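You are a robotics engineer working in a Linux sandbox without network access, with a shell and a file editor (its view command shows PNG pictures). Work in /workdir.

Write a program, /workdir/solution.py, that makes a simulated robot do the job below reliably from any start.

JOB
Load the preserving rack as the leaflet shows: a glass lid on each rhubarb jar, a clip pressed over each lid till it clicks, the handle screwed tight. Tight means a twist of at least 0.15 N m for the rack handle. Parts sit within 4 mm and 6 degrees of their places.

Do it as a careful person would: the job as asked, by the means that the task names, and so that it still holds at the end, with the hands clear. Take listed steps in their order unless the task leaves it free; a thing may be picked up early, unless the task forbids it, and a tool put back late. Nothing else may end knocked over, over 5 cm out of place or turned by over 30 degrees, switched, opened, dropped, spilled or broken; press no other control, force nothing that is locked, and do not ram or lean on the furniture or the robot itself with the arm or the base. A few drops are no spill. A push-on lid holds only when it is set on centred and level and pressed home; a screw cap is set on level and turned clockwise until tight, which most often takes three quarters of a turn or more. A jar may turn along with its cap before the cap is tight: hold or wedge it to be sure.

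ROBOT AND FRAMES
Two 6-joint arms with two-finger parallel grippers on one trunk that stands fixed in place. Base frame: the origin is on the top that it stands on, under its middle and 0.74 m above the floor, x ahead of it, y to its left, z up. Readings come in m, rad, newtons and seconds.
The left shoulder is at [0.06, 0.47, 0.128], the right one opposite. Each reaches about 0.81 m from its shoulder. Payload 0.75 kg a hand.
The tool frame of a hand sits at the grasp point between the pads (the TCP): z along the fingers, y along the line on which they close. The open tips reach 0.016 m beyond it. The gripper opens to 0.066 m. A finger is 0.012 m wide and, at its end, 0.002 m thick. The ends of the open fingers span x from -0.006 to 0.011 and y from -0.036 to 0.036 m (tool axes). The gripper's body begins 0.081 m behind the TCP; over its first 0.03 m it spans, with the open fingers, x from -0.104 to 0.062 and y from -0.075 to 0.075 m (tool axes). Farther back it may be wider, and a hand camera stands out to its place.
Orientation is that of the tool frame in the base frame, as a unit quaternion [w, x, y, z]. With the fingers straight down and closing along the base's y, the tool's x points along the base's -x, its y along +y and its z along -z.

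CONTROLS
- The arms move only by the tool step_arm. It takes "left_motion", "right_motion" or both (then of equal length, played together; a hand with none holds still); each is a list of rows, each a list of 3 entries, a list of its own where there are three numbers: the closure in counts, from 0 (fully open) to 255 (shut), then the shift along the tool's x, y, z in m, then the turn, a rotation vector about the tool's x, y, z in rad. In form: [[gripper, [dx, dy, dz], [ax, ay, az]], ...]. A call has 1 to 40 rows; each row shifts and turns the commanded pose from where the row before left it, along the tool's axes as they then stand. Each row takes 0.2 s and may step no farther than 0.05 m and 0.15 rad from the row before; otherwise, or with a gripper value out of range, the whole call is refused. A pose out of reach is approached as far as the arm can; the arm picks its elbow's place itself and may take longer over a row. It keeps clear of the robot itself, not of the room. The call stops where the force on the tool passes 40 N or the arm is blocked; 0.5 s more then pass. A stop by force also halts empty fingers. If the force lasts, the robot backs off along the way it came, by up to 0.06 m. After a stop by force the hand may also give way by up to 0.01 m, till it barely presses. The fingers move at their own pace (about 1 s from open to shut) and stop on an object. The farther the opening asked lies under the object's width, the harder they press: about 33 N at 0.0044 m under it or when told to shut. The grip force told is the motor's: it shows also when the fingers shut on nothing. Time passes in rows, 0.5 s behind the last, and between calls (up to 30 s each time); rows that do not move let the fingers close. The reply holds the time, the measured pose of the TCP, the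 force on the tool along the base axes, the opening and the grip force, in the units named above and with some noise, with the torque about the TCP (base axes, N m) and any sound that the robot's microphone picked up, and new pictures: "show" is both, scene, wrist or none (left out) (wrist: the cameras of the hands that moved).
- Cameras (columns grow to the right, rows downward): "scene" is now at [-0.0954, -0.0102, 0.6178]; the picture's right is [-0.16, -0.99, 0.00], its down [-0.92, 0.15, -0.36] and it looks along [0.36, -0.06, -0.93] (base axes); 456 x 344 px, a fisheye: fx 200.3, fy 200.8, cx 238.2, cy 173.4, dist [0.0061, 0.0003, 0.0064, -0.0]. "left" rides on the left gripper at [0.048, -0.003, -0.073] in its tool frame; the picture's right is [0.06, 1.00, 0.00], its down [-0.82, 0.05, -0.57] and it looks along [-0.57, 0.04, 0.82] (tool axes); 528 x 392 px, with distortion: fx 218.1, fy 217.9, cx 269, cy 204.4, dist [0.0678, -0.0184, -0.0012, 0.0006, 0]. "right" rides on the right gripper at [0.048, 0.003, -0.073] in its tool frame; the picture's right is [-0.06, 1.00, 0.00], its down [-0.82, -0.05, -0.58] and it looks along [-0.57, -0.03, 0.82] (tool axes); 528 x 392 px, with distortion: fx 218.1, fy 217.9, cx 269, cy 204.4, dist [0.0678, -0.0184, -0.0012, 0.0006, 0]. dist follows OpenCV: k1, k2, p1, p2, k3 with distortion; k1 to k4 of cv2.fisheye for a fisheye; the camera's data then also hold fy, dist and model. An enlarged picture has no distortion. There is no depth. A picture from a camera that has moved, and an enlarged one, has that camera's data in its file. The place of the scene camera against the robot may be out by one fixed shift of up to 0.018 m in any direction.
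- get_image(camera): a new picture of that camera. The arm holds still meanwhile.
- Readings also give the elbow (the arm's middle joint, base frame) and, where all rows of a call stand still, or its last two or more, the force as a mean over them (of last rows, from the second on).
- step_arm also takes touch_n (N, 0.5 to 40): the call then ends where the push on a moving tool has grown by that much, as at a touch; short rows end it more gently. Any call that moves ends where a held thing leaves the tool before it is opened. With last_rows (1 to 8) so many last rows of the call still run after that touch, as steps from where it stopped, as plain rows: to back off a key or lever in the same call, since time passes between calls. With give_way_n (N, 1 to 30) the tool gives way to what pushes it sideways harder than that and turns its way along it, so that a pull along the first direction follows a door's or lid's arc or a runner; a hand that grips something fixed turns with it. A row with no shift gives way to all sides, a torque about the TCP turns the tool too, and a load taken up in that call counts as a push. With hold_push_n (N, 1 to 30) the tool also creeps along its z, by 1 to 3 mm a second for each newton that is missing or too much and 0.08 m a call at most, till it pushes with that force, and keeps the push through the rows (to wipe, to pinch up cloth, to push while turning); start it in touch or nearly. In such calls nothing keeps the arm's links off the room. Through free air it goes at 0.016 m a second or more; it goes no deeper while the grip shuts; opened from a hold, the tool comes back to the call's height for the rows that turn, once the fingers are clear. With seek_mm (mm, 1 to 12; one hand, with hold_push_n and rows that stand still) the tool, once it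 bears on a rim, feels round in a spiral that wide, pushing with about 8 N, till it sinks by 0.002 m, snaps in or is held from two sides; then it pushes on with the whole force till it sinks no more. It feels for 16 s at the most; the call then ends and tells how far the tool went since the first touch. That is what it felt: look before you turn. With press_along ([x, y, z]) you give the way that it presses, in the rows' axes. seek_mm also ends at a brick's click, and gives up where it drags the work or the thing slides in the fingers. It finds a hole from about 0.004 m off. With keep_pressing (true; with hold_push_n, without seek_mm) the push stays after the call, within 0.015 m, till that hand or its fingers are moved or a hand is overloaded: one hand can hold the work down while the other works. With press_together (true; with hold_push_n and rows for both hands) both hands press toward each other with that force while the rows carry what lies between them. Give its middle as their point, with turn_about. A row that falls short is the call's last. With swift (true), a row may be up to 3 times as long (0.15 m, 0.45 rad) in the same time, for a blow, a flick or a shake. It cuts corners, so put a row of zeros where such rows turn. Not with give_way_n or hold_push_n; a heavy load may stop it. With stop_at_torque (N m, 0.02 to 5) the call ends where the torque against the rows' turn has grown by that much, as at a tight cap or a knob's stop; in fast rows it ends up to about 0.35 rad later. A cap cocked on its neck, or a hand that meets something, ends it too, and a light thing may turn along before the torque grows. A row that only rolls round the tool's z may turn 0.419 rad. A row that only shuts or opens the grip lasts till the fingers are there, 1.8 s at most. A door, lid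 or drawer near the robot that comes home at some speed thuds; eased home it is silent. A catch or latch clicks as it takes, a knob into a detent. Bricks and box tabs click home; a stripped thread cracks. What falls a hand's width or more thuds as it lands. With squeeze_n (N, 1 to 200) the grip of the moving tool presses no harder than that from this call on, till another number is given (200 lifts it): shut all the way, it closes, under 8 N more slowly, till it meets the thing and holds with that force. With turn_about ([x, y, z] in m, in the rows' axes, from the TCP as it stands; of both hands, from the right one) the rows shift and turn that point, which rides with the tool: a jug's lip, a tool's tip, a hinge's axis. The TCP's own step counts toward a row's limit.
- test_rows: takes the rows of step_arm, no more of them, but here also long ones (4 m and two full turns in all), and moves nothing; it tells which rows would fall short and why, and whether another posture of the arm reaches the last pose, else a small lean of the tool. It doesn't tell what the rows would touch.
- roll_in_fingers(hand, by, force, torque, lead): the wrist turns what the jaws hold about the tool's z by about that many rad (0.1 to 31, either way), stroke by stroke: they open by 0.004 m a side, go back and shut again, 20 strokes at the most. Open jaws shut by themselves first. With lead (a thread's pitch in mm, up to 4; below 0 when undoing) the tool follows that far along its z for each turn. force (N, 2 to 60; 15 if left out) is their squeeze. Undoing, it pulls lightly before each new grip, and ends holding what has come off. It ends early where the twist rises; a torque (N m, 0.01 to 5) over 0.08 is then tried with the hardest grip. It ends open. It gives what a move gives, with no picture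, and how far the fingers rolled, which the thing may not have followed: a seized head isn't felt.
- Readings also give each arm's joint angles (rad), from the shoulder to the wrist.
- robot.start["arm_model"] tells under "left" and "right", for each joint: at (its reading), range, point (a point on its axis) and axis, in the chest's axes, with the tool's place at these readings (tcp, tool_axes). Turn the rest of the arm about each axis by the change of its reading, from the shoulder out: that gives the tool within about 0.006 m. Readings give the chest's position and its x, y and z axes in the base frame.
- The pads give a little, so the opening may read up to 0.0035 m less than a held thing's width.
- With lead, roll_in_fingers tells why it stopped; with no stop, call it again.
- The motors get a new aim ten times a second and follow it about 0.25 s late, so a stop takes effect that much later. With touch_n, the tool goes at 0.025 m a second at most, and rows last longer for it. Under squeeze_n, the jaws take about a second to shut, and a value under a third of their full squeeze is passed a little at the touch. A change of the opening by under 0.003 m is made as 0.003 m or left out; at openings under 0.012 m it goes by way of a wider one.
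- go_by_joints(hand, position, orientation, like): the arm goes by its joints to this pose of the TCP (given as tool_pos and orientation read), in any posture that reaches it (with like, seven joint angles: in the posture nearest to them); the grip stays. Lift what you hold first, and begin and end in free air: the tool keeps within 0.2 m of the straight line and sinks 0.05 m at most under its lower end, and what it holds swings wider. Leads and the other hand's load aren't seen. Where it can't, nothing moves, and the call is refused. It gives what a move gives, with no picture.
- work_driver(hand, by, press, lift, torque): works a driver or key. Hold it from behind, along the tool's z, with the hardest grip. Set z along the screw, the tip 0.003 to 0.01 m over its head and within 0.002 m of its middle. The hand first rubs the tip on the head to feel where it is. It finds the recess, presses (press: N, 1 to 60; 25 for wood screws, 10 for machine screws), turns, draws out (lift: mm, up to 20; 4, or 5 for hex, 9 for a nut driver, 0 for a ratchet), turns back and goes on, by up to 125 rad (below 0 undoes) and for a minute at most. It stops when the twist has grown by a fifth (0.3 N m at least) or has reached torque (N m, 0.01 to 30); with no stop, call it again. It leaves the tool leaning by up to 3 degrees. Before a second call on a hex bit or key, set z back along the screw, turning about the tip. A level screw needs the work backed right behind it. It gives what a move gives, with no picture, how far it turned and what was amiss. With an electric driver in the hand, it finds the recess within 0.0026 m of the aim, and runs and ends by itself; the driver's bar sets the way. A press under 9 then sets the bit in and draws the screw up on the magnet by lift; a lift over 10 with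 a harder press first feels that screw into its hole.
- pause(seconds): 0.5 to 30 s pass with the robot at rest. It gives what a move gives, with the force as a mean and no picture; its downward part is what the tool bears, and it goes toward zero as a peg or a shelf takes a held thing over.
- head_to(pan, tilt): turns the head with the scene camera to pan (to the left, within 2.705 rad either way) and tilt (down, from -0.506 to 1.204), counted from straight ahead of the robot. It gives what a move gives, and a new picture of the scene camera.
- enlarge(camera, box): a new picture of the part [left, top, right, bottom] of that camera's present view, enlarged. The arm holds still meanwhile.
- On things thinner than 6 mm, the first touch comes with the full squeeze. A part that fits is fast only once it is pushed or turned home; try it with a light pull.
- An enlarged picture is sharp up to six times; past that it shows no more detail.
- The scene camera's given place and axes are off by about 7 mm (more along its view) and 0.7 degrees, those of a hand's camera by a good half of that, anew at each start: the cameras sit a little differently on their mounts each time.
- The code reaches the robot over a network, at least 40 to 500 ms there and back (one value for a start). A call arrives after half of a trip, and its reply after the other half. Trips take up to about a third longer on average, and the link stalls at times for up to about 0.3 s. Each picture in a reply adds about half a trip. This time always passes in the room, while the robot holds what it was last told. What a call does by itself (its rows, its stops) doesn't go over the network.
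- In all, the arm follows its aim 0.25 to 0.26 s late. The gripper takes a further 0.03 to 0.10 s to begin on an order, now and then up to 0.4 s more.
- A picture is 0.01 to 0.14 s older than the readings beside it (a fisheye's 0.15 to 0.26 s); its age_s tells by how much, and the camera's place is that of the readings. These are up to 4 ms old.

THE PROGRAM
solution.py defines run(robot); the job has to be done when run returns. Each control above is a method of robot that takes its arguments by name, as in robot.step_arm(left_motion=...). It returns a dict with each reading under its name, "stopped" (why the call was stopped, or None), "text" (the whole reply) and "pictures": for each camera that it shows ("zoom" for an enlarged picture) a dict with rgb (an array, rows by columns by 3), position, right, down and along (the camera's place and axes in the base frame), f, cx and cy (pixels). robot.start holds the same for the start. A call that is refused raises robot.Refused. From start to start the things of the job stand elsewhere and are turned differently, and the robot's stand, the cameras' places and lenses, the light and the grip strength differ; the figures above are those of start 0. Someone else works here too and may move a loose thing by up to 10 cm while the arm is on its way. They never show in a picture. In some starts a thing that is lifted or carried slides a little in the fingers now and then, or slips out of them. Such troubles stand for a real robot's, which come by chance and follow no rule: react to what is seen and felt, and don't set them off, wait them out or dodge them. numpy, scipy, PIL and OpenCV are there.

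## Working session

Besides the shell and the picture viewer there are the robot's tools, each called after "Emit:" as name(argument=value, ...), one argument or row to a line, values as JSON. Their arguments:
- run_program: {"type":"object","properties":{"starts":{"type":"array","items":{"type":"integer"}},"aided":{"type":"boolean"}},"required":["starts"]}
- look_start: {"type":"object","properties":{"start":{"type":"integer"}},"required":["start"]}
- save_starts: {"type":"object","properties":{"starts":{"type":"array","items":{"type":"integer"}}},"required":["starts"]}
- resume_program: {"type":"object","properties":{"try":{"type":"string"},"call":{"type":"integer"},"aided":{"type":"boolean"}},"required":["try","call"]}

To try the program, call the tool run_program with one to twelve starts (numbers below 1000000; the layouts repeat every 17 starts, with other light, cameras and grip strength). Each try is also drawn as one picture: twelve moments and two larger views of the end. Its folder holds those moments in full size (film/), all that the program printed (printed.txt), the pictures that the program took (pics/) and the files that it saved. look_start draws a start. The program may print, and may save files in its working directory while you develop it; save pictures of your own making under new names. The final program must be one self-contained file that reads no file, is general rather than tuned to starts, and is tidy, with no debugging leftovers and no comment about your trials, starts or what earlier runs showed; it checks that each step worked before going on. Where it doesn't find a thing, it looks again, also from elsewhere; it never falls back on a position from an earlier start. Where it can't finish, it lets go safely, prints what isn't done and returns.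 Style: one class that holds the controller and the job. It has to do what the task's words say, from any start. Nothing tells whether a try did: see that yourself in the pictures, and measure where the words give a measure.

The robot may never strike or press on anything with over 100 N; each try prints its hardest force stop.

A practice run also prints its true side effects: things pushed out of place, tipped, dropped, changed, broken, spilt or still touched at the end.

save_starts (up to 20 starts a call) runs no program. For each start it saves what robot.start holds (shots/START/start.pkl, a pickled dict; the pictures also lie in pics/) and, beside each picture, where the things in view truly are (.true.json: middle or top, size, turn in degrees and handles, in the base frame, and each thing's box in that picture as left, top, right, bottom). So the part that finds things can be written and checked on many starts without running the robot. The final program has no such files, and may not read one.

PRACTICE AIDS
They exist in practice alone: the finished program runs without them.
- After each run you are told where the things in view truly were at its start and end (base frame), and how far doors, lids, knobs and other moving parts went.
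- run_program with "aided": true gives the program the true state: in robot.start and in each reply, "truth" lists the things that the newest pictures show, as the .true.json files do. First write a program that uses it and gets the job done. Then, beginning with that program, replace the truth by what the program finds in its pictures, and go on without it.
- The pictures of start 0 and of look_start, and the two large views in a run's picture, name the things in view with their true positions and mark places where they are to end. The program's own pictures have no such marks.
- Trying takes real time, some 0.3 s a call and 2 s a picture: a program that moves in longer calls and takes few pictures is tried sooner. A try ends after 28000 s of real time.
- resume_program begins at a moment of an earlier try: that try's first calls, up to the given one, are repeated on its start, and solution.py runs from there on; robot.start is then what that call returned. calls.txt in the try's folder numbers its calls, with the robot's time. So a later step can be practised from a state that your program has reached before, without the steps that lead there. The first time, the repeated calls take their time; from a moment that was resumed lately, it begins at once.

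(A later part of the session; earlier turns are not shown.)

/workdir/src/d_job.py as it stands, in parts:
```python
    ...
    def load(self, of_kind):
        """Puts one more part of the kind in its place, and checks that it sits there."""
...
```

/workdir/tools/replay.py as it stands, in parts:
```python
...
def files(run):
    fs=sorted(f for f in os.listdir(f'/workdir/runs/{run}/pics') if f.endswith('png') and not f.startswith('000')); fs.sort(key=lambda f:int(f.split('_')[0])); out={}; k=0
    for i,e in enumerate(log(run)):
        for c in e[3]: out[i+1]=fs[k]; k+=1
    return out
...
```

Emit:
run_program(
  starts=[3,28,31,4,0,10,5,9],
  aided=true,
)

```text
start 3: the program ran to its end; ended at 160 s after 85 calls; force stops 0; side effects: none; picture: runs/034_start3/film.png
truly, at the start (base frame, m): preserving rack middle [0.374, 0.111, 0.014], turned 60.0 degrees; rhubarb jar middle [0.159, -0.107, 0.047], turned 48.0 degrees; glass lid middle [0.582, 0.156, 0.018], turned 39.0 degrees; rhubarb jar middle [0.249, -0.06, 0.047], turned 16.0 degrees; glass lid middle [0.647, 0.222, 0.018], turned 39.0 degrees; rhubarb jar middle [0.207, -0.214, 0.047], turned 61.0 degrees; glass lid middle [0.522, 0.23, 0.018], turned 39.0 degrees; rhubarb jar middle [0.302, -0.157, 0.047], turned 28.0 degrees; glass lid middle [0.587, 0.296, 0.018], turned 39.0 degrees; spring clip middle [0.746, 0.263, 0.029], turned 43.0 degrees; spring clip middle [0.707, 0.311, 0.029], turned 34.0 degrees; spring clip middle [0.668, 0.36, 0.029], turned 41.0 degrees; spring clip middle [0.629, 0.408, 0.029], turned 36.0 degrees; rack handle middle [0.052, -0.129, 0.08], turned 36.0 degrees; preserving rack leaflet middle [0.257, 0.342, 0.133], turned 37.0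 degrees; lid board middle [0.606, 0.285, 0.005], turned 39.0 degrees
truly, at the end (base frame, m): preserving rack middle [0.374, 0.111, 0.014], turned 60.0 degrees; rhubarb jar middle [0.159, -0.107, 0.047], turned 48.0 degrees; glass lid middle [0.582, 0.156, 0.018], turned 39.0 degrees; rhubarb jar middle [0.226, 0.006, 0.037], turned -111.0 degrees; glass lid middle [0.647, 0.222, 0.018], turned 39.0 degrees; rhubarb jar middle [0.207, -0.214, 0.047], turned 61.0 degrees; glass lid middle [0.522, 0.23, 0.018], turned 39.0 degrees; rhubarb jar middle [0.302, -0.157, 0.047], turned 28.0 degrees; glass lid middle [0.587, 0.296, 0.018], turned 39.0 degrees; spring clip middle [0.746, 0.263, 0.029], turned 43.0 degrees; spring clip middle [0.707, 0.311, 0.029], turned 34.0 degrees; spring clip middle [0.668, 0.36, 0.029], turned 41.0 degrees; spring clip middle [0.629, 0.408, 0.029], turned 36.0 degrees; rack handle middle [0.052, -0.129, 0.08], turned 36.0 degrees; jar board middle [0.186, -0.143, 0.025], turned 36.0 degrees; lid board middle [0.606, 0.285, 0.005], turned 39.0 degrees
truly, parts that move: citrus press lever turns from 80 (shut) to 0 (open) degrees: 80 at the start, 80 to 80 on the way, 80 at the end
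the left hand does not get there
the left hand does not get there
jar still lying: [('rhubarb jar', [0.226, 0.006, 0.037], 90, -111.0)]
the left hand does not get there
At 155 s: the left hand does not get there.
At 156 s: the left hand does not get there.
At 158 s: the left hand does not get there.
At 160 s: the left hand does not get there.

start 28: the program ran to its end; ended at 458 s after 202 calls; force stops 0; side effects: none; picture: runs/034_start28/film.png
truly, at the start (base frame, m): preserving rack middle [0.354, 0.132, 0.014], turned 37.0 degrees; rhubarb jar middle [0.17, -0.12, 0.047], turned 52.0 degrees; glass lid middle [0.617, 0.137, 0.018], turned 44.0 degrees; rhubarb jar middle [0.256, -0.067, 0.047], turned 20.0 degrees; glass lid middle [0.676, 0.208, 0.018], turned 44.0 degrees; rhubarb jar middle [0.225, -0.224, 0.047], turned 65.0 degrees; glass lid middle [0.551, 0.206, 0.018], turned 44.0 degrees; rhubarb jar middle [0.315, -0.161, 0.047], turned 32.0 degrees; glass lid middle [0.611, 0.276, 0.018], turned 44.0 degrees; spring clip middle [0.772, 0.257, 0.029], turned 48.0 degrees; spring clip middle [0.729, 0.302, 0.029], turned 39.0 degrees; spring clip middle [0.686, 0.347, 0.029], turned 46.0 degrees; spring clip middle [0.644, 0.392, 0.029], turned 41.0 degrees; rack handle middle [0.064, -0.149, 0.08], turned 40.0 degrees; preserving rack leaflet middle [0.196, 0.294, 0.133], turned 40.0 degrees; lid board middle [0.631, 0.267, 0.005], turned 44.0 degrees
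truly, at the end (base frame, m): preserving rack middle [0.354, 0.132, 0.014], turned 37.0 degrees; rhubarb jar middle [0.17, -0.12, 0.047], turned 52.0 degrees; glass lid middle [0.617, 0.137, 0.018], turned 44.0 degrees; rhubarb jar middle [0.26, -0.068, 0.047], turned 131.0 degrees; glass lid middle [0.676, 0.208, 0.018], turned 44.0 degrees; rhubarb jar middle [0.225, -0.224, 0.047], turned 65.0 degrees; glass lid middle [0.551, 0.206, 0.018], turned 44.0 degrees; rhubarb jar middle [0.315, -0.161, 0.047], turned 32.0 degrees; glass lid middle [0.611, 0.276, 0.018], turned 44.0 degrees; spring clip middle [0.772, 0.257, 0.029], turned 48.0 degrees; spring clip middle [0.729, 0.302, 0.029], turned 39.0 degrees; spring clip middle [0.686, 0.347, 0.029], turned 46.0 degrees; spring clip middle [0.432, 0.198, 0.013], turned -23.0 degrees; rack handle middle [0.064, -0.149, 0.08], turned 40.0 degrees; lid board middle [0.631, 0.267, 0.005], turned 44.0 degrees; jar board middle [0.199, -0.154, 0.025], turned 40.0 degrees
jar still lying: []
the clip is out of reach
clip still lying: [('spring clip', [0.432, 0.198, 0.013], 107, -23.0)]

start 31: the program ran to its end; ended at 179 s after 98 calls; force stops 0; side effects: none; picture: runs/034_start31/film.png
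truly, at the start (base frame, m): preserving rack middle [0.368, 0.128, 0.014], turned 59.0 degrees; rhubarb jar middle [0.164, -0.117, 0.047], turned 61.0 degrees; glass lid middle [0.604, 0.135, 0.018], turned 46.0 degrees; rhubarb jar middle [0.241, -0.051, 0.047], turned 29.0 degrees; glass lid middle [0.661, 0.208, 0.018], turned 46.0 degrees; rhubarb jar middle [0.234, -0.211, 0.047], turned 74.0 degrees; glass lid middle [0.536, 0.201, 0.018], turned 46.0 degrees; rhubarb jar middle [0.314, -0.134, 0.047], turned 41.0 degrees; glass lid middle [0.593, 0.274, 0.018], turned 46.0 degrees; spring clip middle [0.754, 0.261, 0.029], turned 50.0 degrees; spring clip middle [0.71, 0.305, 0.029], turned 41.0 degrees; spring clip middle [0.665, 0.348, 0.029], turned 48.0 degrees; spring clip middle [0.62, 0.391, 0.029], turned 43.0 degrees; rack handle middle [0.064, -0.163, 0.08], turned 49.0 degrees; preserving rack leaflet middle [0.28, 0.356, 0.133], turned 42.0 degrees; lid board middle [0.613, 0.266, 0.005], turned 46.0 degrees
truly, at the end (base frame, m): preserving rack middle [0.368, 0.128, 0.014], turned 59.0 degrees; rhubarb jar middle [0.164, -0.117, 0.047], turned 61.0 degrees; glass lid middle [0.604, 0.135, 0.018], turned 46.0 degrees; rhubarb jar middle [0.166, 0.021, 0.037], turned -143.0 degrees; glass lid middle [0.661, 0.208, 0.018], turned 46.0 degrees; rhubarb jar middle [0.234, -0.211, 0.047], turned 74.0 degrees; glass lid middle [0.536, 0.201, 0.018], turned 46.0 degrees; rhubarb jar middle [0.314, -0.134, 0.047], turned 41.0 degrees; glass lid middle [0.593, 0.274, 0.018], turned 46.0 degrees; spring clip middle [0.754, 0.261, 0.029], turned 50.0 degrees; spring clip middle [0.71, 0.305, 0.029], turned 41.0 degrees; spring clip middle [0.665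, 0.348, 0.029], turned 48.0 degrees; spring clip middle [0.62, 0.391, 0.029], turned 43.0 degrees; rack handle middle [0.064, -0.163, 0.08], turned 49.0 degrees; preserving rack leaflet middle [-0.202, 0.152, 0.133], turned 31.0 degrees; jar board middle [0.198, -0.146, 0.025], turned 49.0 degrees
the left hand does not get there
the left hand does not get there
jar still lying: [('rhubarb jar', [0.166, 0.021, 0.037], 90, -143.0)]
the left hand does not get there
At 158 s: the left hand does not get there.
At 165 s: the left hand does not get there.
At 172 s: the left hand does not get there.
At 179 s: the left hand does not get there.

start 4: the program ran to its end; ended at 394 s after 173 calls; force stops 0; side effects: none; picture: runs/034_start4/film.png
truly, at the start (base frame, m): preserving rack middle [0.379, 0.111, 0.014], turned 29.0 degrees; rhubarb jar middle [0.159, -0.11, 0.047], turned 57.0 degrees; glass lid middle [0.594, 0.152, 0.018], turned 39.0 degrees; rhubarb jar middle [0.24, -0.049, 0.047], turned 25.0 degrees; glass lid middle [0.658, 0.218, 0.018], turned 39.0 degrees; rhubarb jar middle [0.223, -0.209, 0.047], turned 70.0 degrees; glass lid middle [0.533, 0.226, 0.018], turned 39.0 degrees; rhubarb jar middle [0.308, -0.138, 0.047], turned 37.0 degrees; glass lid middle [0.598, 0.292, 0.018], turned 39.0 degrees; spring clip middle [0.757, 0.26, 0.029], turned 43.0 degrees; spring clip middle [0.718, 0.308, 0.029], turned 34.0 degrees; spring clip middle [0.678, 0.356, 0.029], turned 41.0 degrees; spring clip middle [0.639, 0.404, 0.029], turned 36.0 degrees; rack handle middle [0.057, -0.148, 0.08], turned 45.0 degrees; preserving rack leaflet middle [0.183, 0.263, 0.133], turned 43.0 degrees; lid board middle [0.617, 0.281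, 0.005], turned 39.0 degrees
truly, at the end (base frame, m): preserving rack middle [0.379, 0.111, 0.014], turned 29.0 degrees; rhubarb jar middle [0.159, -0.11, 0.047], turned 57.0 degrees; glass lid middle [0.594, 0.152, 0.018], turned 39.0 degrees; rhubarb jar middle [0.217, 0.02, 0.037], turned -106.0 degrees; glass lid middle [0.658, 0.218, 0.018], turned 39.0 degrees; rhubarb jar middle [0.223, -0.209, 0.047], turned 70.0 degrees; glass lid middle [0.533, 0.226, 0.018], turned 39.0 degrees; rhubarb jar middle [0.308, -0.138, 0.047], turned 37.0 degrees; glass lid middle [0.598, 0.292, 0.018], turned 39.0 degrees; spring clip middle [0.757, 0.26, 0.029], turned 43.0 degrees; spring clip middle [0.718, 0.308, 0.029], turned 34.0 degrees; spring clip middle [0.678, 0.356, 0.029], turned 41.0 degrees; spring clip middle [0.403, 0.278, 0.02], turned -96.0 degrees; rack handle middle [0.057, -0.148, 0.08], turned 45.0 degrees; lid board middle [0.617, 0.281, 0.005], turned 39.0 degrees; jar board middle [0.191, -0.141, 0.025], turned 45.0 degrees
the left hand does not get there
the left hand does not get there
jar still lying: [('rhubarb jar', [0.217, 0.02, 0.037], 90, -106.0)]
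the clip is out of reach
clip still lying: [('rhubarb jar', [0.217, 0.02, 0.037], 90, -106.0), ('spring clip', [0.403, 0.278, 0.02], 180, -96.0)]

start 0: the program ran to its end; ended at 493 s after 206 calls; force stops 0; side effects: none; picture: runs/034_start0/film.png
truly, at the start (base frame, m): preserving rack middle [0.358, 0.12, 0.014], turned 35.0 degrees; rhubarb jar middle [0.184, -0.119, 0.047], turned 54.0 degrees; glass lid middle [0.621, 0.126, 0.018], turned 46.0 degrees; rhubarb jar middle [0.269, -0.064, 0.047], turned 22.0 degrees; glass lid middle [0.677, 0.2, 0.018], turned 46.0 degrees; rhubarb jar middle [0.242, -0.222, 0.047], turned 67.0 degrees; glass lid middle [0.552, 0.191, 0.018], turned 46.0 degrees; rhubarb jar middle [0.331, -0.156, 0.047], turned 34.0 degrees; glass lid middle [0.608, 0.265, 0.018], turned 46.0 degrees; spring clip middle [0.77, 0.254, 0.029], turned 50.0 degrees; spring clip middle [0.725, 0.296, 0.029], turned 41.0 degrees; spring clip middle [0.68, 0.339, 0.029], turned 48.0 degrees; spring clip middle [0.635, 0.382, 0.029], turned 43.0 degrees; rack handle middle [0.08, -0.152, 0.08], turned 42.0 degrees; preserving rack leaflet middle [0.14, 0.256, 0.133], turned 48.0 degrees; jar board middle [0.214, -0.153, 0.025], turned 42.0 degrees
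truly, at the end (base frame, m): preserving rack middle [0.358, 0.12, 0.014], turned 35.0 degrees; rhubarb jar middle [0.184, -0.119, 0.047], turned 54.0 degrees; glass lid middle [0.621, 0.126, 0.018], turned 46.0 degrees; rhubarb jar middle [0.103, 0.328, 0.028], turned -64.0 degrees; glass lid middle [0.677, 0.2, 0.018], turned 46.0 degrees; rhubarb jar middle [0.242, -0.222, 0.047], turned 67.0 degrees; glass lid middle [0.552, 0.191, 0.018], turned 46.0 degrees; rhubarb jar middle [0.331, -0.156, 0.047], turned 34.0 degrees; glass lid middle [0.608, 0.265, 0.018], turned 46.0 degrees; spring clip middle [0.77, 0.254, 0.029], turned 50.0 degrees; spring clip middle [0.725, 0.296, 0.029], turned 41.0 degrees; spring clip middle [0.68, 0.339, 0.029], turned 48.0 degrees; spring clip middle [0.468, 0.156, 0.019], turned 173.0 degrees; rack handle middle [0.08, -0.152, 0.08], turned 42.0 degrees; lid board middle [0.628, 0.257, 0.005], turned 46.0 degrees; jar board middle [0.214, -0.153, 0.025], turned 42.0 degrees
the left hand does not get there
jar still lying: [('rhubarb jar', [0.103, 0.328, 0.028], 90, -64.0)]
the clip is out of reach
clip still lying: [('rhubarb jar', [0.103, 0.328, 0.028], 90, -64.0), ('spring clip', [0.468, 0.156, 0.019], 135, 173.0)]

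start 10: the program ran to its end; ended at 175 s after 96 calls; force stops 0; side effects: none; picture: runs/034_start10/film.png
truly, at the start (base frame, m): preserving rack middle [0.363, 0.127, 0.014], turned 30.0 degrees; rhubarb jar middle [0.162, -0.117, 0.047], turned 54.0 degrees; glass lid middle [0.605, 0.162, 0.018], turned 44.0 degrees; rhubarb jar middle [0.246, -0.061, 0.047], turned 22.0 degrees; glass lid middle [0.664, 0.234, 0.018], turned 44.0 degrees; rhubarb jar middle [0.22, -0.219, 0.047], turned 67.0 degrees; glass lid middle [0.538, 0.23, 0.018], turned 44.0 degrees; rhubarb jar middle [0.308, -0.153, 0.047], turned 34.0 degrees; glass lid middle [0.597, 0.301, 0.018], turned 44.0 degrees; spring clip middle [0.758, 0.284, 0.029], turned 48.0 degrees; spring clip middle [0.715, 0.329, 0.029], turned 39.0 degrees; spring clip middle [0.671, 0.373, 0.029], turned 46.0 degrees; spring clip middle [0.628, 0.417, 0.029], turned 41.0 degrees; rack handle middle [0.057, -0.151, 0.08], turned 42.0 degrees; preserving rack leaflet middle [0.264, 0.341, 0.133], turned 44.0 degrees; lid board middle [0.617, 0.293, 0.005], turned 44.0 degrees
truly, at the end (base frame, m): preserving rack middle [0.363, 0.127, 0.014], turned 30.0 degrees; rhubarb jar middle [0.162, -0.117, 0.047], turned 54.0 degrees; glass lid middle [0.605, 0.162, 0.018], turned 44.0 degrees; rhubarb jar middle [0.281, 0.018, 0.028], turned -127.0 degrees; glass lid middle [0.664, 0.234, 0.018], turned 44.0 degrees; rhubarb jar middle [0.22, -0.219, 0.047], turned 67.0 degrees; glass lid middle [0.538, 0.23, 0.018], turned 44.0 degrees; rhubarb jar middle [0.308, -0.153, 0.047], turned 34.0 degrees; glass lid middle [0.597, 0.301, 0.018], turned 44.0 degrees; spring clip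 middle [0.758, 0.284, 0.029], turned 48.0 degrees; spring clip middle [0.715, 0.329, 0.029], turned 39.0 degrees; spring clip middle [0.671, 0.373, 0.029], turned 46.0 degrees; spring clip middle [0.628, 0.417, 0.029], turned 41.0 degrees; rack handle middle [0.057, -0.151, 0.08], turned 42.0 degrees; jar board middle [0.192, -0.15, 0.025], turned 42.0 degrees
the left hand does not get there
the left hand does not get there
jar still lying: [('rhubarb jar', [0.281, 0.018, 0.028], 90, -127.0)]
the left hand does not get there
At 154 s: the left hand does not get there.
At 161 s: the left hand does not get there.
At 168 s: the left hand does not get there.
At 175 s: the left hand does not get there.

start 5: the program ran to its end; ended at 554 s after 192 calls; force stops 0; side effects: rack jar1 on the floor; picture: runs/034_start5/film.png
truly, at the start (base frame, m): preserving rack middle [0.338, 0.11, 0.014], turned 37.0 degrees; rhubarb jar middle [0.159, -0.11, 0.047], turned 57.0 degrees; glass lid middle [0.612, 0.134, 0.018], turned 47.0 degrees; rhubarb jar middle [0.24, -0.049, 0.047], turned 25.0 degrees; glass lid middle [0.668, 0.208, 0.018], turned 47.0 degrees; rhubarb jar middle [0.223, -0.209, 0.047], turned 70.0 degrees; glass lid middle [0.543, 0.199, 0.018], turned 47.0 degrees; rhubarb jar middle [0.308, -0.138, 0.047], turned 37.0 degrees; glass lid middle [0.598, 0.273, 0.018], turned 47.0 degrees; spring clip middle [0.76, 0.263, 0.029], turned 51.0 degrees; spring clip middle [0.714, 0.306, 0.029], turned 42.0 degrees; spring clip middle [0.669, 0.348, 0.029], turned 49.0 degrees; spring clip middle [0.623, 0.39, 0.029], turned 44.0 degrees; rack handle middle [0.057, -0.148, 0.08], turned 45.0 degrees; preserving rack leaflet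 middle [0.274, 0.355, 0.133], turned 47.0 degrees; jar board middle [0.191, -0.141, 0.025], turned 45.0 degrees
truly, at the end (base frame, m): preserving rack middle [0.338, 0.11, 0.014], turned 37.0 degrees; rhubarb jar middle [0.159, -0.11, 0.047], turned 57.0 degrees; glass lid middle [0.612, 0.134, 0.018], turned 47.0 degrees; rhubarb jar middle [0.386, -0.243, -0.712], turned -92.0 degrees; glass lid middle [0.668, 0.208, 0.018], turned 47.0 degrees; rhubarb jar middle [0.223, -0.209, 0.047], turned 70.0 degrees; glass lid middle [0.543, 0.199, 0.018], turned 47.0 degrees; rhubarb jar middle [0.308, -0.138, 0.047], turned 37.0 degrees; glass lid middle [0.598, 0.273, 0.018], turned 47.0 degrees; spring clip middle [0.76, 0.263, 0.029], turned 51.0 degrees; spring clip middle [0.714, 0.306, 0.029], turned 42.0 degrees; spring clip middle [0.669, 0.348, 0.029], turned 49.0 degrees; spring clip middle [0.421, 0.204, 0.02], turned -12.0 degrees; rack handle middle [0.057, -0.148, 0.08], turned 45.0 degrees; lid board middle [0.618, 0.265, 0.005], turned 47.0 degrees; jar board middle [0.191, -0.141, 0.025], turned 45.0 degrees
truly, parts that move: citrus press lever turns from 80 (shut) to 0 (open) degrees: 80 at the start, 80 to 80 on the way, 80 at the end
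the jar is not where it was
jar still lying: []
the clip is out of reach
clip still lying: [('spring clip', [0.421, 0.204, 0.02], 180, -12.0)]

start 9: the program ran to its end; ended at 414 s after 174 calls; force stops 0; side effects: none; picture: runs/034_start9/film.png
truly, at the start (base frame, m): preserving rack middle [0.329, 0.122, 0.014], turned 47.0 degrees; rhubarb jar middle [0.165, -0.109, 0.047], turned 50.0 degrees; glass lid middle [0.586, 0.14, 0.018], turned 44.0 degrees; rhubarb jar middle [0.254, -0.06, 0.047], turned 18.0 degrees; glass lid middle [0.645, 0.212, 0.018], turned 44.0 degrees; rhubarb jar middle [0.216, -0.215, 0.047], turned 63.0 degrees; glass lid middle [0.52, 0.209, 0.018], turned 44.0 degrees; rhubarb jar middle [0.309, -0.156, 0.047], turned 30.0 degrees; glass lid middle [0.579, 0.28, 0.018], turned 44.0 degrees; spring clip middle [0.74, 0.261, 0.029], turned 48.0 degrees; spring clip middle [0.697, 0.306, 0.029], turned 39.0 degrees; spring clip middle [0.654, 0.351, 0.029], turned 46.0 degrees; spring clip middle [0.611, 0.395, 0.029], turned 41.0 degrees; rack handle middle [0.059, -0.135, 0.08], turned 38.0 degrees; preserving rack leaflet middle [0.223, 0.294, 0.133], turned 54.0 degrees; lid board middle [0.599, 0.271, 0.005], turned 44.0 degrees
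truly, at the end (base frame, m): preserving rack middle [0.329, 0.122, 0.014], turned 47.0 degrees; rhubarb jar middle [0.165, -0.109, 0.047], turned 50.0 degrees; glass lid middle [0.586, 0.14, 0.018], turned 44.0 degrees; rhubarb jar middle [0.141, 0.069, 0.028], turned 64.0 degrees; glass lid middle [0.645, 0.212, 0.018], turned 44.0 degrees; rhubarb jar middle [0.216, -0.215, 0.047], turned 63.0 degrees; glass lid middle [0.52, 0.209, 0.018], turned 44.0 degrees; rhubarb jar middle [0.309, -0.156, 0.047], turned 30.0 degrees; glass lid middle [0.579, 0.28, 0.018], turned 44.0 degrees; spring clip middle [0.74, 0.261, 0.029], turned 48.0 degrees; spring clip middle [0.697, 0.306, 0.029], turned 39.0 degrees; spring clip middle [0.654, 0.351, 0.029], turned 46.0 degrees; spring clip middle [0.431, 0.197, 0.017], turned 26.0 degrees; rack handle middle [0.059, -0.135, 0.08], turned 38.0 degrees; lid board middle [0.599, 0.271, 0.005], turned 44.0 degrees; jar board middle [0.193, -0.145, 0.025], turned 38.0 degrees
the left hand is held up
the left hand does not get there
jar still lying: [('rhubarb jar', [0.117, 0.044, 0.028], 90, 65.0)]
the left hand does not get there
the clip is out of reach
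clip still lying: [('rhubarb jar', [0.141, 0.069, 0.028], 90, 64.0), ('spring clip', [0.431, 0.197, 0.017], 116, 26.0)]
```

```bash
cd /workdir; for s in 3 31 4 0 10 5 9 28; do echo "== $s"; grep "TOPPLE\|fallen\|TROUBLE\|LYING" runs/034_start$s/notes.txt | head -7 | cut -c1-190; done; python3 - <<'E'
import pickle,numpy as np,re
for run in ('034_start3','034_start31'):
    L=pickle.load(open('runs/%s/log.pkl'%run,'rb'))
    n=int([l for l in open('runs/%s/notes.txt'%run) if 'TOPPLE' in l][0].split()[0])
    for i in range(n-2,n+7):
        c,k,r,p=L[i]
        if 'left_tool_pos' in r: print(i+1,c,len(k.get('left_motion',[])),r['left_tool_pos'],r['left_joint angles'],[l[:170] for l in r['text'].split('\n') if 'reach' in l or 'short' in l])
E
```

```text
== 3
56 TOPPLE jar [175.   29.2  32.3] -18.233825290870527
61 TROUBLE the left hand does not get there ['take_stock', 'withdraw', 'rest', 'travel', 'glide', 'glide']
61 LYING [('rhubarb jar', [0.226, 0.006, 0.037], 90, -111.0)] 0
67 TROUBLE the left hand does not get there ['withdraw', 'rest', 'travel', 'glide', 'glide']
74 TROUBLE the left hand does not get there ['take_stock', 'withdraw', 'rest', 'travel', 'glide', 'glide']
76 TROUBLE the left hand does not get there ['drop', 'take', 'pick', 'reach_for', 'travel', 'glide', 'glide']
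78 TROUBLE the left hand does not get there ['take_stock', 'withdraw', 'free_hands', 'let_go', 'glide', 'glide']
== 31
58 TOPPLE jar [216.1 -12.7  32.3] 131.26205946445202
63 TROUBLE the left hand does not get there ['take_stock', 'withdraw', 'rest', 'travel', 'glide', 'glide']
63 LYING [('rhubarb jar', [0.166, 0.021, 0.037], 90, -143.0)] 0
69 TROUBLE the left hand does not get there ['withdraw', 'rest', 'travel', 'glide', 'glide']
77 TROUBLE the left hand does not get there ['take_stock', 'withdraw', 'rest', 'travel', 'glide', 'glide']
80 TROUBLE the left hand does not get there ['drop', 'take', 'pick', 'reach_for', 'travel', 'glide', 'glide']
86 TROUBLE the left hand does not get there ['take_stock', 'withdraw', 'rest', 'travel', 'glide', 'glide']
== 4
62 TOPPLE jar [255.2 -18.3  32.3] 161.45532066662514
67 TROUBLE the left hand does not get there ['take_stock', 'withdraw', 'rest', 'travel', 'glide', 'glide']
67 LYING [('rhubarb jar', [0.217, 0.02, 0.037], 90, -106.0)] 0
73 TROUBLE the left hand does not get there ['withdraw', 'rest', 'travel', 'glide', 'glide']
126 TOPPLE clip [444.6 265.8  30.4] -171.5412077582762
156 LYING [('rhubarb jar', [0.217, 0.02, 0.037], 90, -106.0), ('spring clip', [0.403, 0.278, 0.02], 180, -96.0)] 1
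169 fallen clip q 0.50 [-10.7 346.3  17.5] tilt, top [77.8  7.2] [('rhubarb jar', [0.217, 0.02, 0.037], 90, -106.0), ('spring clip', [0.403, 0.278, 0.02], 180, -96.0)]
== 0
61 TOPPLE jar [192.3  -3.4  32.3] 18.60457870305395
91 LYING [('rhubarb jar', [0.103, 0.328, 0.028], 90, -64.0)] 1
104 fallen jar q 0.39 [106.  327.4  25.1] tilt, top [97.1 28.8] [('rhubarb jar', [0.103, 0.328, 0.028], 90, -64.0)]
108 TROUBLE the left hand does not get there ['stand_up', 'pick', 'reach_for', 'glide', 'glide']
160 TOPPLE clip [474.2 216.   30.4] -99.33948317131872
189 LYING [('rhubarb jar', [0.103, 0.328, 0.028], 90, -64.0), ('spring clip', [0.468, 0.156, 0.019], 135, 173.0)] 1
202 fallen clip q 0.55 [-33.6 382.6  18.6] tilt, top [79.   8.4] [('rhubarb jar', [0.103, 0.328, 0.028], 90, -64.0), ('spring clip', [0.468, 0.156, 0.019], 135, 173.0)]
== 10
56 TOPPLE jar [305.7 -28.7  32.3] 138.76950614253698
61 TROUBLE the left hand does not get there ['take_stock', 'withdraw', 'rest', 'travel', 'glide', 'glide']
61 LYING [('rhubarb jar', [0.281, 0.018, 0.028], 90, -127.0)] 0
67 TROUBLE the left hand does not get there ['withdraw', 'rest', 'travel', 'glide', 'glide']
75 TROUBLE the left hand does not get there ['take_stock', 'withdraw', 'rest', 'travel', 'glide', 'glide']
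78 TROUBLE the left hand does not get there ['drop', 'take', 'pick', 'reach_for', 'travel', 'glide', 'glide']
84 TROUBLE the left hand does not get there ['take_stock', 'withdraw', 'rest', 'travel', 'glide', 'glide']
== 5
53 TOPPLE jar [363.6 -52.   32.3] 85.02316047749083
82 LYING [] 1
95 fallen jar q 0.33 [ 318.4 -131.3   33.5] tilt, top [ 95. -15.] []
98 fallen jar q 0.34 [441.4 339.5  52.3] tilt, top [  59.5 -137.6] []
101 fallen jar q 0.43 [ 299.2 -131.5   34.7] tilt, top [  89.8 -106.1] []
103 TROUBLE the jar is not where it was ['stand_up', 'pick', 'reach_for', 'locate']
146 TOPPLE clip [439.  236.8  30.4] -115.6711638809123
== 9
59 TOPPLE jar [185.8  35.1  32.3] 162.00989712846606
88 LYING [('rhubarb jar', [0.117, 0.044, 0.028], 90, 65.0)] 1
101 fallen jar q 0.45 [129.5  58.2  24.3] tilt, top [ 90.6 155.8] [('rhubarb jar', [0.117, 0.044, 0.028], 90, 65.0)]
108 TROUBLE the left hand is held up ['stand_up', 'pick', 'reach_for', 'steer']
110 TROUBLE the left hand does not get there ['withdraw', 'free_hands', 'let_go', 'glide', 'glide']
114 TROUBLE the left hand does not get there ['take_stock', 'withdraw', 'free_hands', 'let_go', 'glide', 'glide']
128 TOPPLE clip [483.8 135.4  30.4] 126.13653143448951
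== 28
55 TOPPLE jar [231.  -63.4  32.3] 136.8498466258197
84 LYING [('rhubarb jar', [0.182, -0.02, 0.037], 90, 50.0)] 1
97 fallen jar q 0.52 [187.4 -18.5  31.6] tilt, top [ 90.4 140.1] [('rhubarb jar', [0.182, -0.02, 0.037], 90, 50.0)]
156 TOPPLE clip [470.2 248.5  30.4] -141.45334821923336
185 LYING [('spring clip', [0.432, 0.198, 0.013], 107, -23.0)] 1
198 fallen clip q 0.53 [-30.5 377.8  19.8] tilt, top [77.9 12.5] [('spring clip', [0.432, 0.198, 0.013], 107, -23.0)]
198 TROUBLE the clip is out of reach ['stand_up', 'pick', 'reach_for', 'grasp_pose']
56 step_arm 35 [0.2165, 0.0175, 0.0796] [1.018, 0.977, 0.0, 0.721, 0.634, 2.065, -2.238] []
57 step_arm 1 [0.2149, 0.0176, 0.0693] [1.023, 0.986, 0.0, 0.737, 0.62, 2.047, -2.246] []
58 step_arm 4 [0.2148, 0.018, 0.0981] [1.023, 0.965, 0.0, 0.684, 0.644, 2.112, -2.192] []
59 step_arm 0 [0.2143, 0.0175, 0.0993] [1.025, 0.963, 0.0, 0.681, 0.644, 2.112, -2.192] []
60 step_arm 40 [0.2127, 0.1248, 0.091] [1.005, 0.614, 0.0, 1.318, 0.304, 1.93, -3.06] ['left hand out of reach, approached as far as the arm can: row 11 (row 11: joint 6 at its end (1 is at the shoulder); short by 0.015 m and 0.07 rad)']
61 step_arm 6 [0.2122, 0.1246, 0.0927] [1.007, 0.609, 0.0, 1.319, 0.304, 1.93, -3.061] ['left hand out of reach, approached as far as the arm can: row 1 (row 1: joint 6 at its end (1 is at the shoulder); short by 0.01 m and 0.07 rad)']
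62 step_arm 1 [0.2121, 0.1246, 0.0928] [1.007, 0.609, 0.0, 1.319, 0.304, 1.93, -3.063] []
63 step_arm 6 [0.2336, 0.1076, 0.1408] [0.993, 0.639, 0.0, 1.084, 0.309, 2.101, -3.021] []
57 step_arm 40 [0.1886, 0.0212, 0.0686] [1.461, 0.204, 0.0, 2.098, -1.25, 0.429, -1.227] []
58 step_arm 1 [0.1886, 0.0212, 0.0687] [1.461, 0.204, 0.0, 2.098, -1.243, 0.429, -1.239] []
59 step_arm 1 [0.1887, 0.0211, 0.0688] [1.461, 0.202, 0.0, 2.096, -1.243, 0.429, -1.239] []
60 step_arm 4 [0.19, 0.0214, 0.0992] [1.456, 0.138, 0.0, 2.063, -1.049, 0.464, -1.456] []
61 step_arm 0 [0.1898, 0.0208, 0.0998] [1.456, 0.138, 0.0, 2.061, -1.049, 0.464, -1.456] []
62 step_arm 40 [0.1709, 0.1541, 0.0967] [1.255, -0.293, 0.0, 2.506, -0.143, 0.258, -3.049] ['left hand out of reach, approached as far as the arm can: row 11 (row 11: joint 6 at its end (1 is at the shoulder); short by 0.011 m and 0.035 rad)']
63 step_arm 2 [0.1708, 0.1542, 0.0967] [1.255, -0.295, 0.0, 2.508, -0.141, 0.258, -3.053] []
64 step_arm 1 [0.1707, 0.1543, 0.0966] [1.255, -0.295, 0.0, 2.508, -0.141, 0.258, -3.053] []
65 step_arm 6 [0.1557, 0.1852, 0.1351] [1.283, -0.52, 0.0, 2.532, -0.126, 0.445, -3.054] []
```

```bash
cd /workdir; python3 - <<'E'
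import glob,re
n=0
for d in sorted(glob.glob('runs/02[4-9]*')+glob.glob('runs/03[0-3]*')):
    try: L=open(d+'/notes.txt').read().split('\n')
    except: continue
    last=None
    for l in L:
        if ' survey ' in l: last=l
        if ' error ' in l and last:
            n+=1
            if re.search(r': [1-9]',last): print(d,last[:120])
            last=None
print(n)
E
awk '$1>=101 && $1<=114' runs/034_start9/notes.txt | cut -c1-200; python3 - <<'E'
import sys; sys.path.insert(0,'/workdir/tools')
from replay import *
r='034_start28'
ims=[cv2.resize(cv2.imread(f'/workdir/runs/{r}/pics/'+files(r)[192]),(500,500))]
import glob
for f in sorted(glob.glob(f'/workdir/runs/{r}/v1[01]*'))[:2]: ims.append(cv2.resize(cv2.imread(f),(673,500)))
cv2.imwrite('/workdir/view/a.png',np.hstack(ims))
E
```

```text
runs/024_start43 438 survey 0.53 [330.5 129.6  -0.8] {'jar': 0, 'lid': 0, 'clip': 1, 'handle': 0}
runs/024_start43 618 survey 0.52 [330.1 129.2  -0.9] {'jar': 0, 'lid': 0, 'clip': 1, 'handle': 0}
runs/024_start43 645 survey 0.52 [338.5 136.9  -5.8] {'jar': 0, 'lid': 0, 'clip': 1, 'handle': 0}
runs/024_start43 672 survey 0.52 [331.2 129.3  -1.7] {'jar': 0, 'lid': 0, 'clip': 1, 'handle': 0}
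runs/024_start45 662 survey 0.53 [359.3 133.   -6.2] {'jar': 0, 'lid': 0, 'clip': 1, 'handle': 0}
runs/024_start45 689 survey 0.53 [357.3 132.2  -3.8] {'jar': 0, 'lid': 0, 'clip': 1, 'handle': 0}
runs/024_start49 550 survey 0.47 [404.6 149.9  -7.6] {'jar': 0, 'lid': 0, 'clip': 1, 'handle': 0}
runs/024_start56 82 survey 0.45 [342.8 120.4  -4.1] {'jar': 0, 'lid': 1, 'clip': 0, 'handle': 0}
runs/031_start88 49 survey 0.31 [359.2 110.7   0.8] {'jar': 0, 'lid': 3, 'clip': 4, 'handle': 0}
runs/032_start107 657 survey 0.5 [341.2 117.6  -1.9] {'jar': 0, 'lid': 0, 'clip': 0, 'handle': 1}
runs/032_start107 686 survey 0.48 [340.9 118.3  -2.6] {'jar': 0, 'lid': 0, 'clip': 0, 'handle': 1}
runs/032_start107 715 survey 0.49 [341.2 118.8  -3. ] {'jar': 0, 'lid': 0, 'clip': 0, 'handle': 1}
runs/033_start136 228 survey 0.48 [357.9 121.8  -1.7] {'jar': 1, 'lid': 0, 'clip': 0, 'handle': 0}
runs/033_start136 257 survey 0.49 [359.4 121.4  -1.9] {'jar': 1, 'lid': 0, 'clip': 0, 'handle': 0}
runs/033_start136 286 survey 0.49 [360.  121.6  -2. ] {'jar': 1, 'lid': 0, 'clip': 0, 'handle': 0}
111
101 fallen jar q 0.45 [129.5  58.2  24.3] tilt, top [ 90.6 155.8] [('rhubarb jar', [0.117, 0.044, 0.028], 90, 65.0)]
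102   glide l [ 373.1 -299.6 -143.2] err [-1.7  1.7 -0.1] trim [-1.6  2.  -8.3 -4.8  5.6  3.3] F [-0.9 -1.   4.9]
103 locate jar shift [5.8 1.3 5. ] turn [-1.3 -0.7  4.2] q 0.52 skew [ 3.  -1.2  0. ]
104   glide l [ 14.8  25.8 -25.6] err [ 0.9 -1.3  0.7] trim [-0.4  1.4 -3.   0.5  4.  -0.7] F [0.2 9.6 1.3]
105 locate jar shift [-1.5 -2.1 -0.5] turn [-0.7  0.   0.1] q 0.47 skew [ 3.  -1.2  0. ]
106   glide l [  0.9  -0.4 -14.1] err [ 0.8 -0.5 -0.8] trim [ 1.9 -7.8  7.6  4.3 -8.  -3.4] F [-0.1 -1.4  4.7]
107   glide l [ -0.7   0.5 -29.3] err [ 4.5  4.6 12. ] trim [-10.4  17.9  12.9  -1.7 -10.5  32.5] F [ 3.7 -0.1 16.7]
108 TEXT left hand out of reach, approached as far as the arm can: row 1 (row 1: the arm would meet the robot's body; short by 0.005 m and 0.0 rad)
108   glide l [ -4.5  -4.6 -12. ] err [ 4.5  4.5 11.7] trim [-24.7  37.   32.8  15.4 -27.7  -8.3] F [ 3.9  2.4 18.3]
108 TROUBLE the left hand is held up ['stand_up', 'pick', 'reach_for', 'steer']
110 TEXT left hand out of reach, approached as far as the arm can: row 1 (row 1: the arm would meet the robot's body; short by 0.016 m and 0.035 rad)
110 TROUBLE the left hand does not get there ['withdraw', 'free_hands', 'let_go', 'glide', 'glide']
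112 AFTER jar [('rhubarb jar', [0.117, 0.044, 0.028], 90, 65.0)]
114 TEXT left hand out of reach, approached as far as the arm can: row 1 (row 1: the arm would meet the robot's body; short by 0.024 m and 0.07 rad)
114 TROUBLE the left hand does not get there ['take_stock', 'withdraw', 'free_hands', 'let_go', 'glide', 'glide']
```

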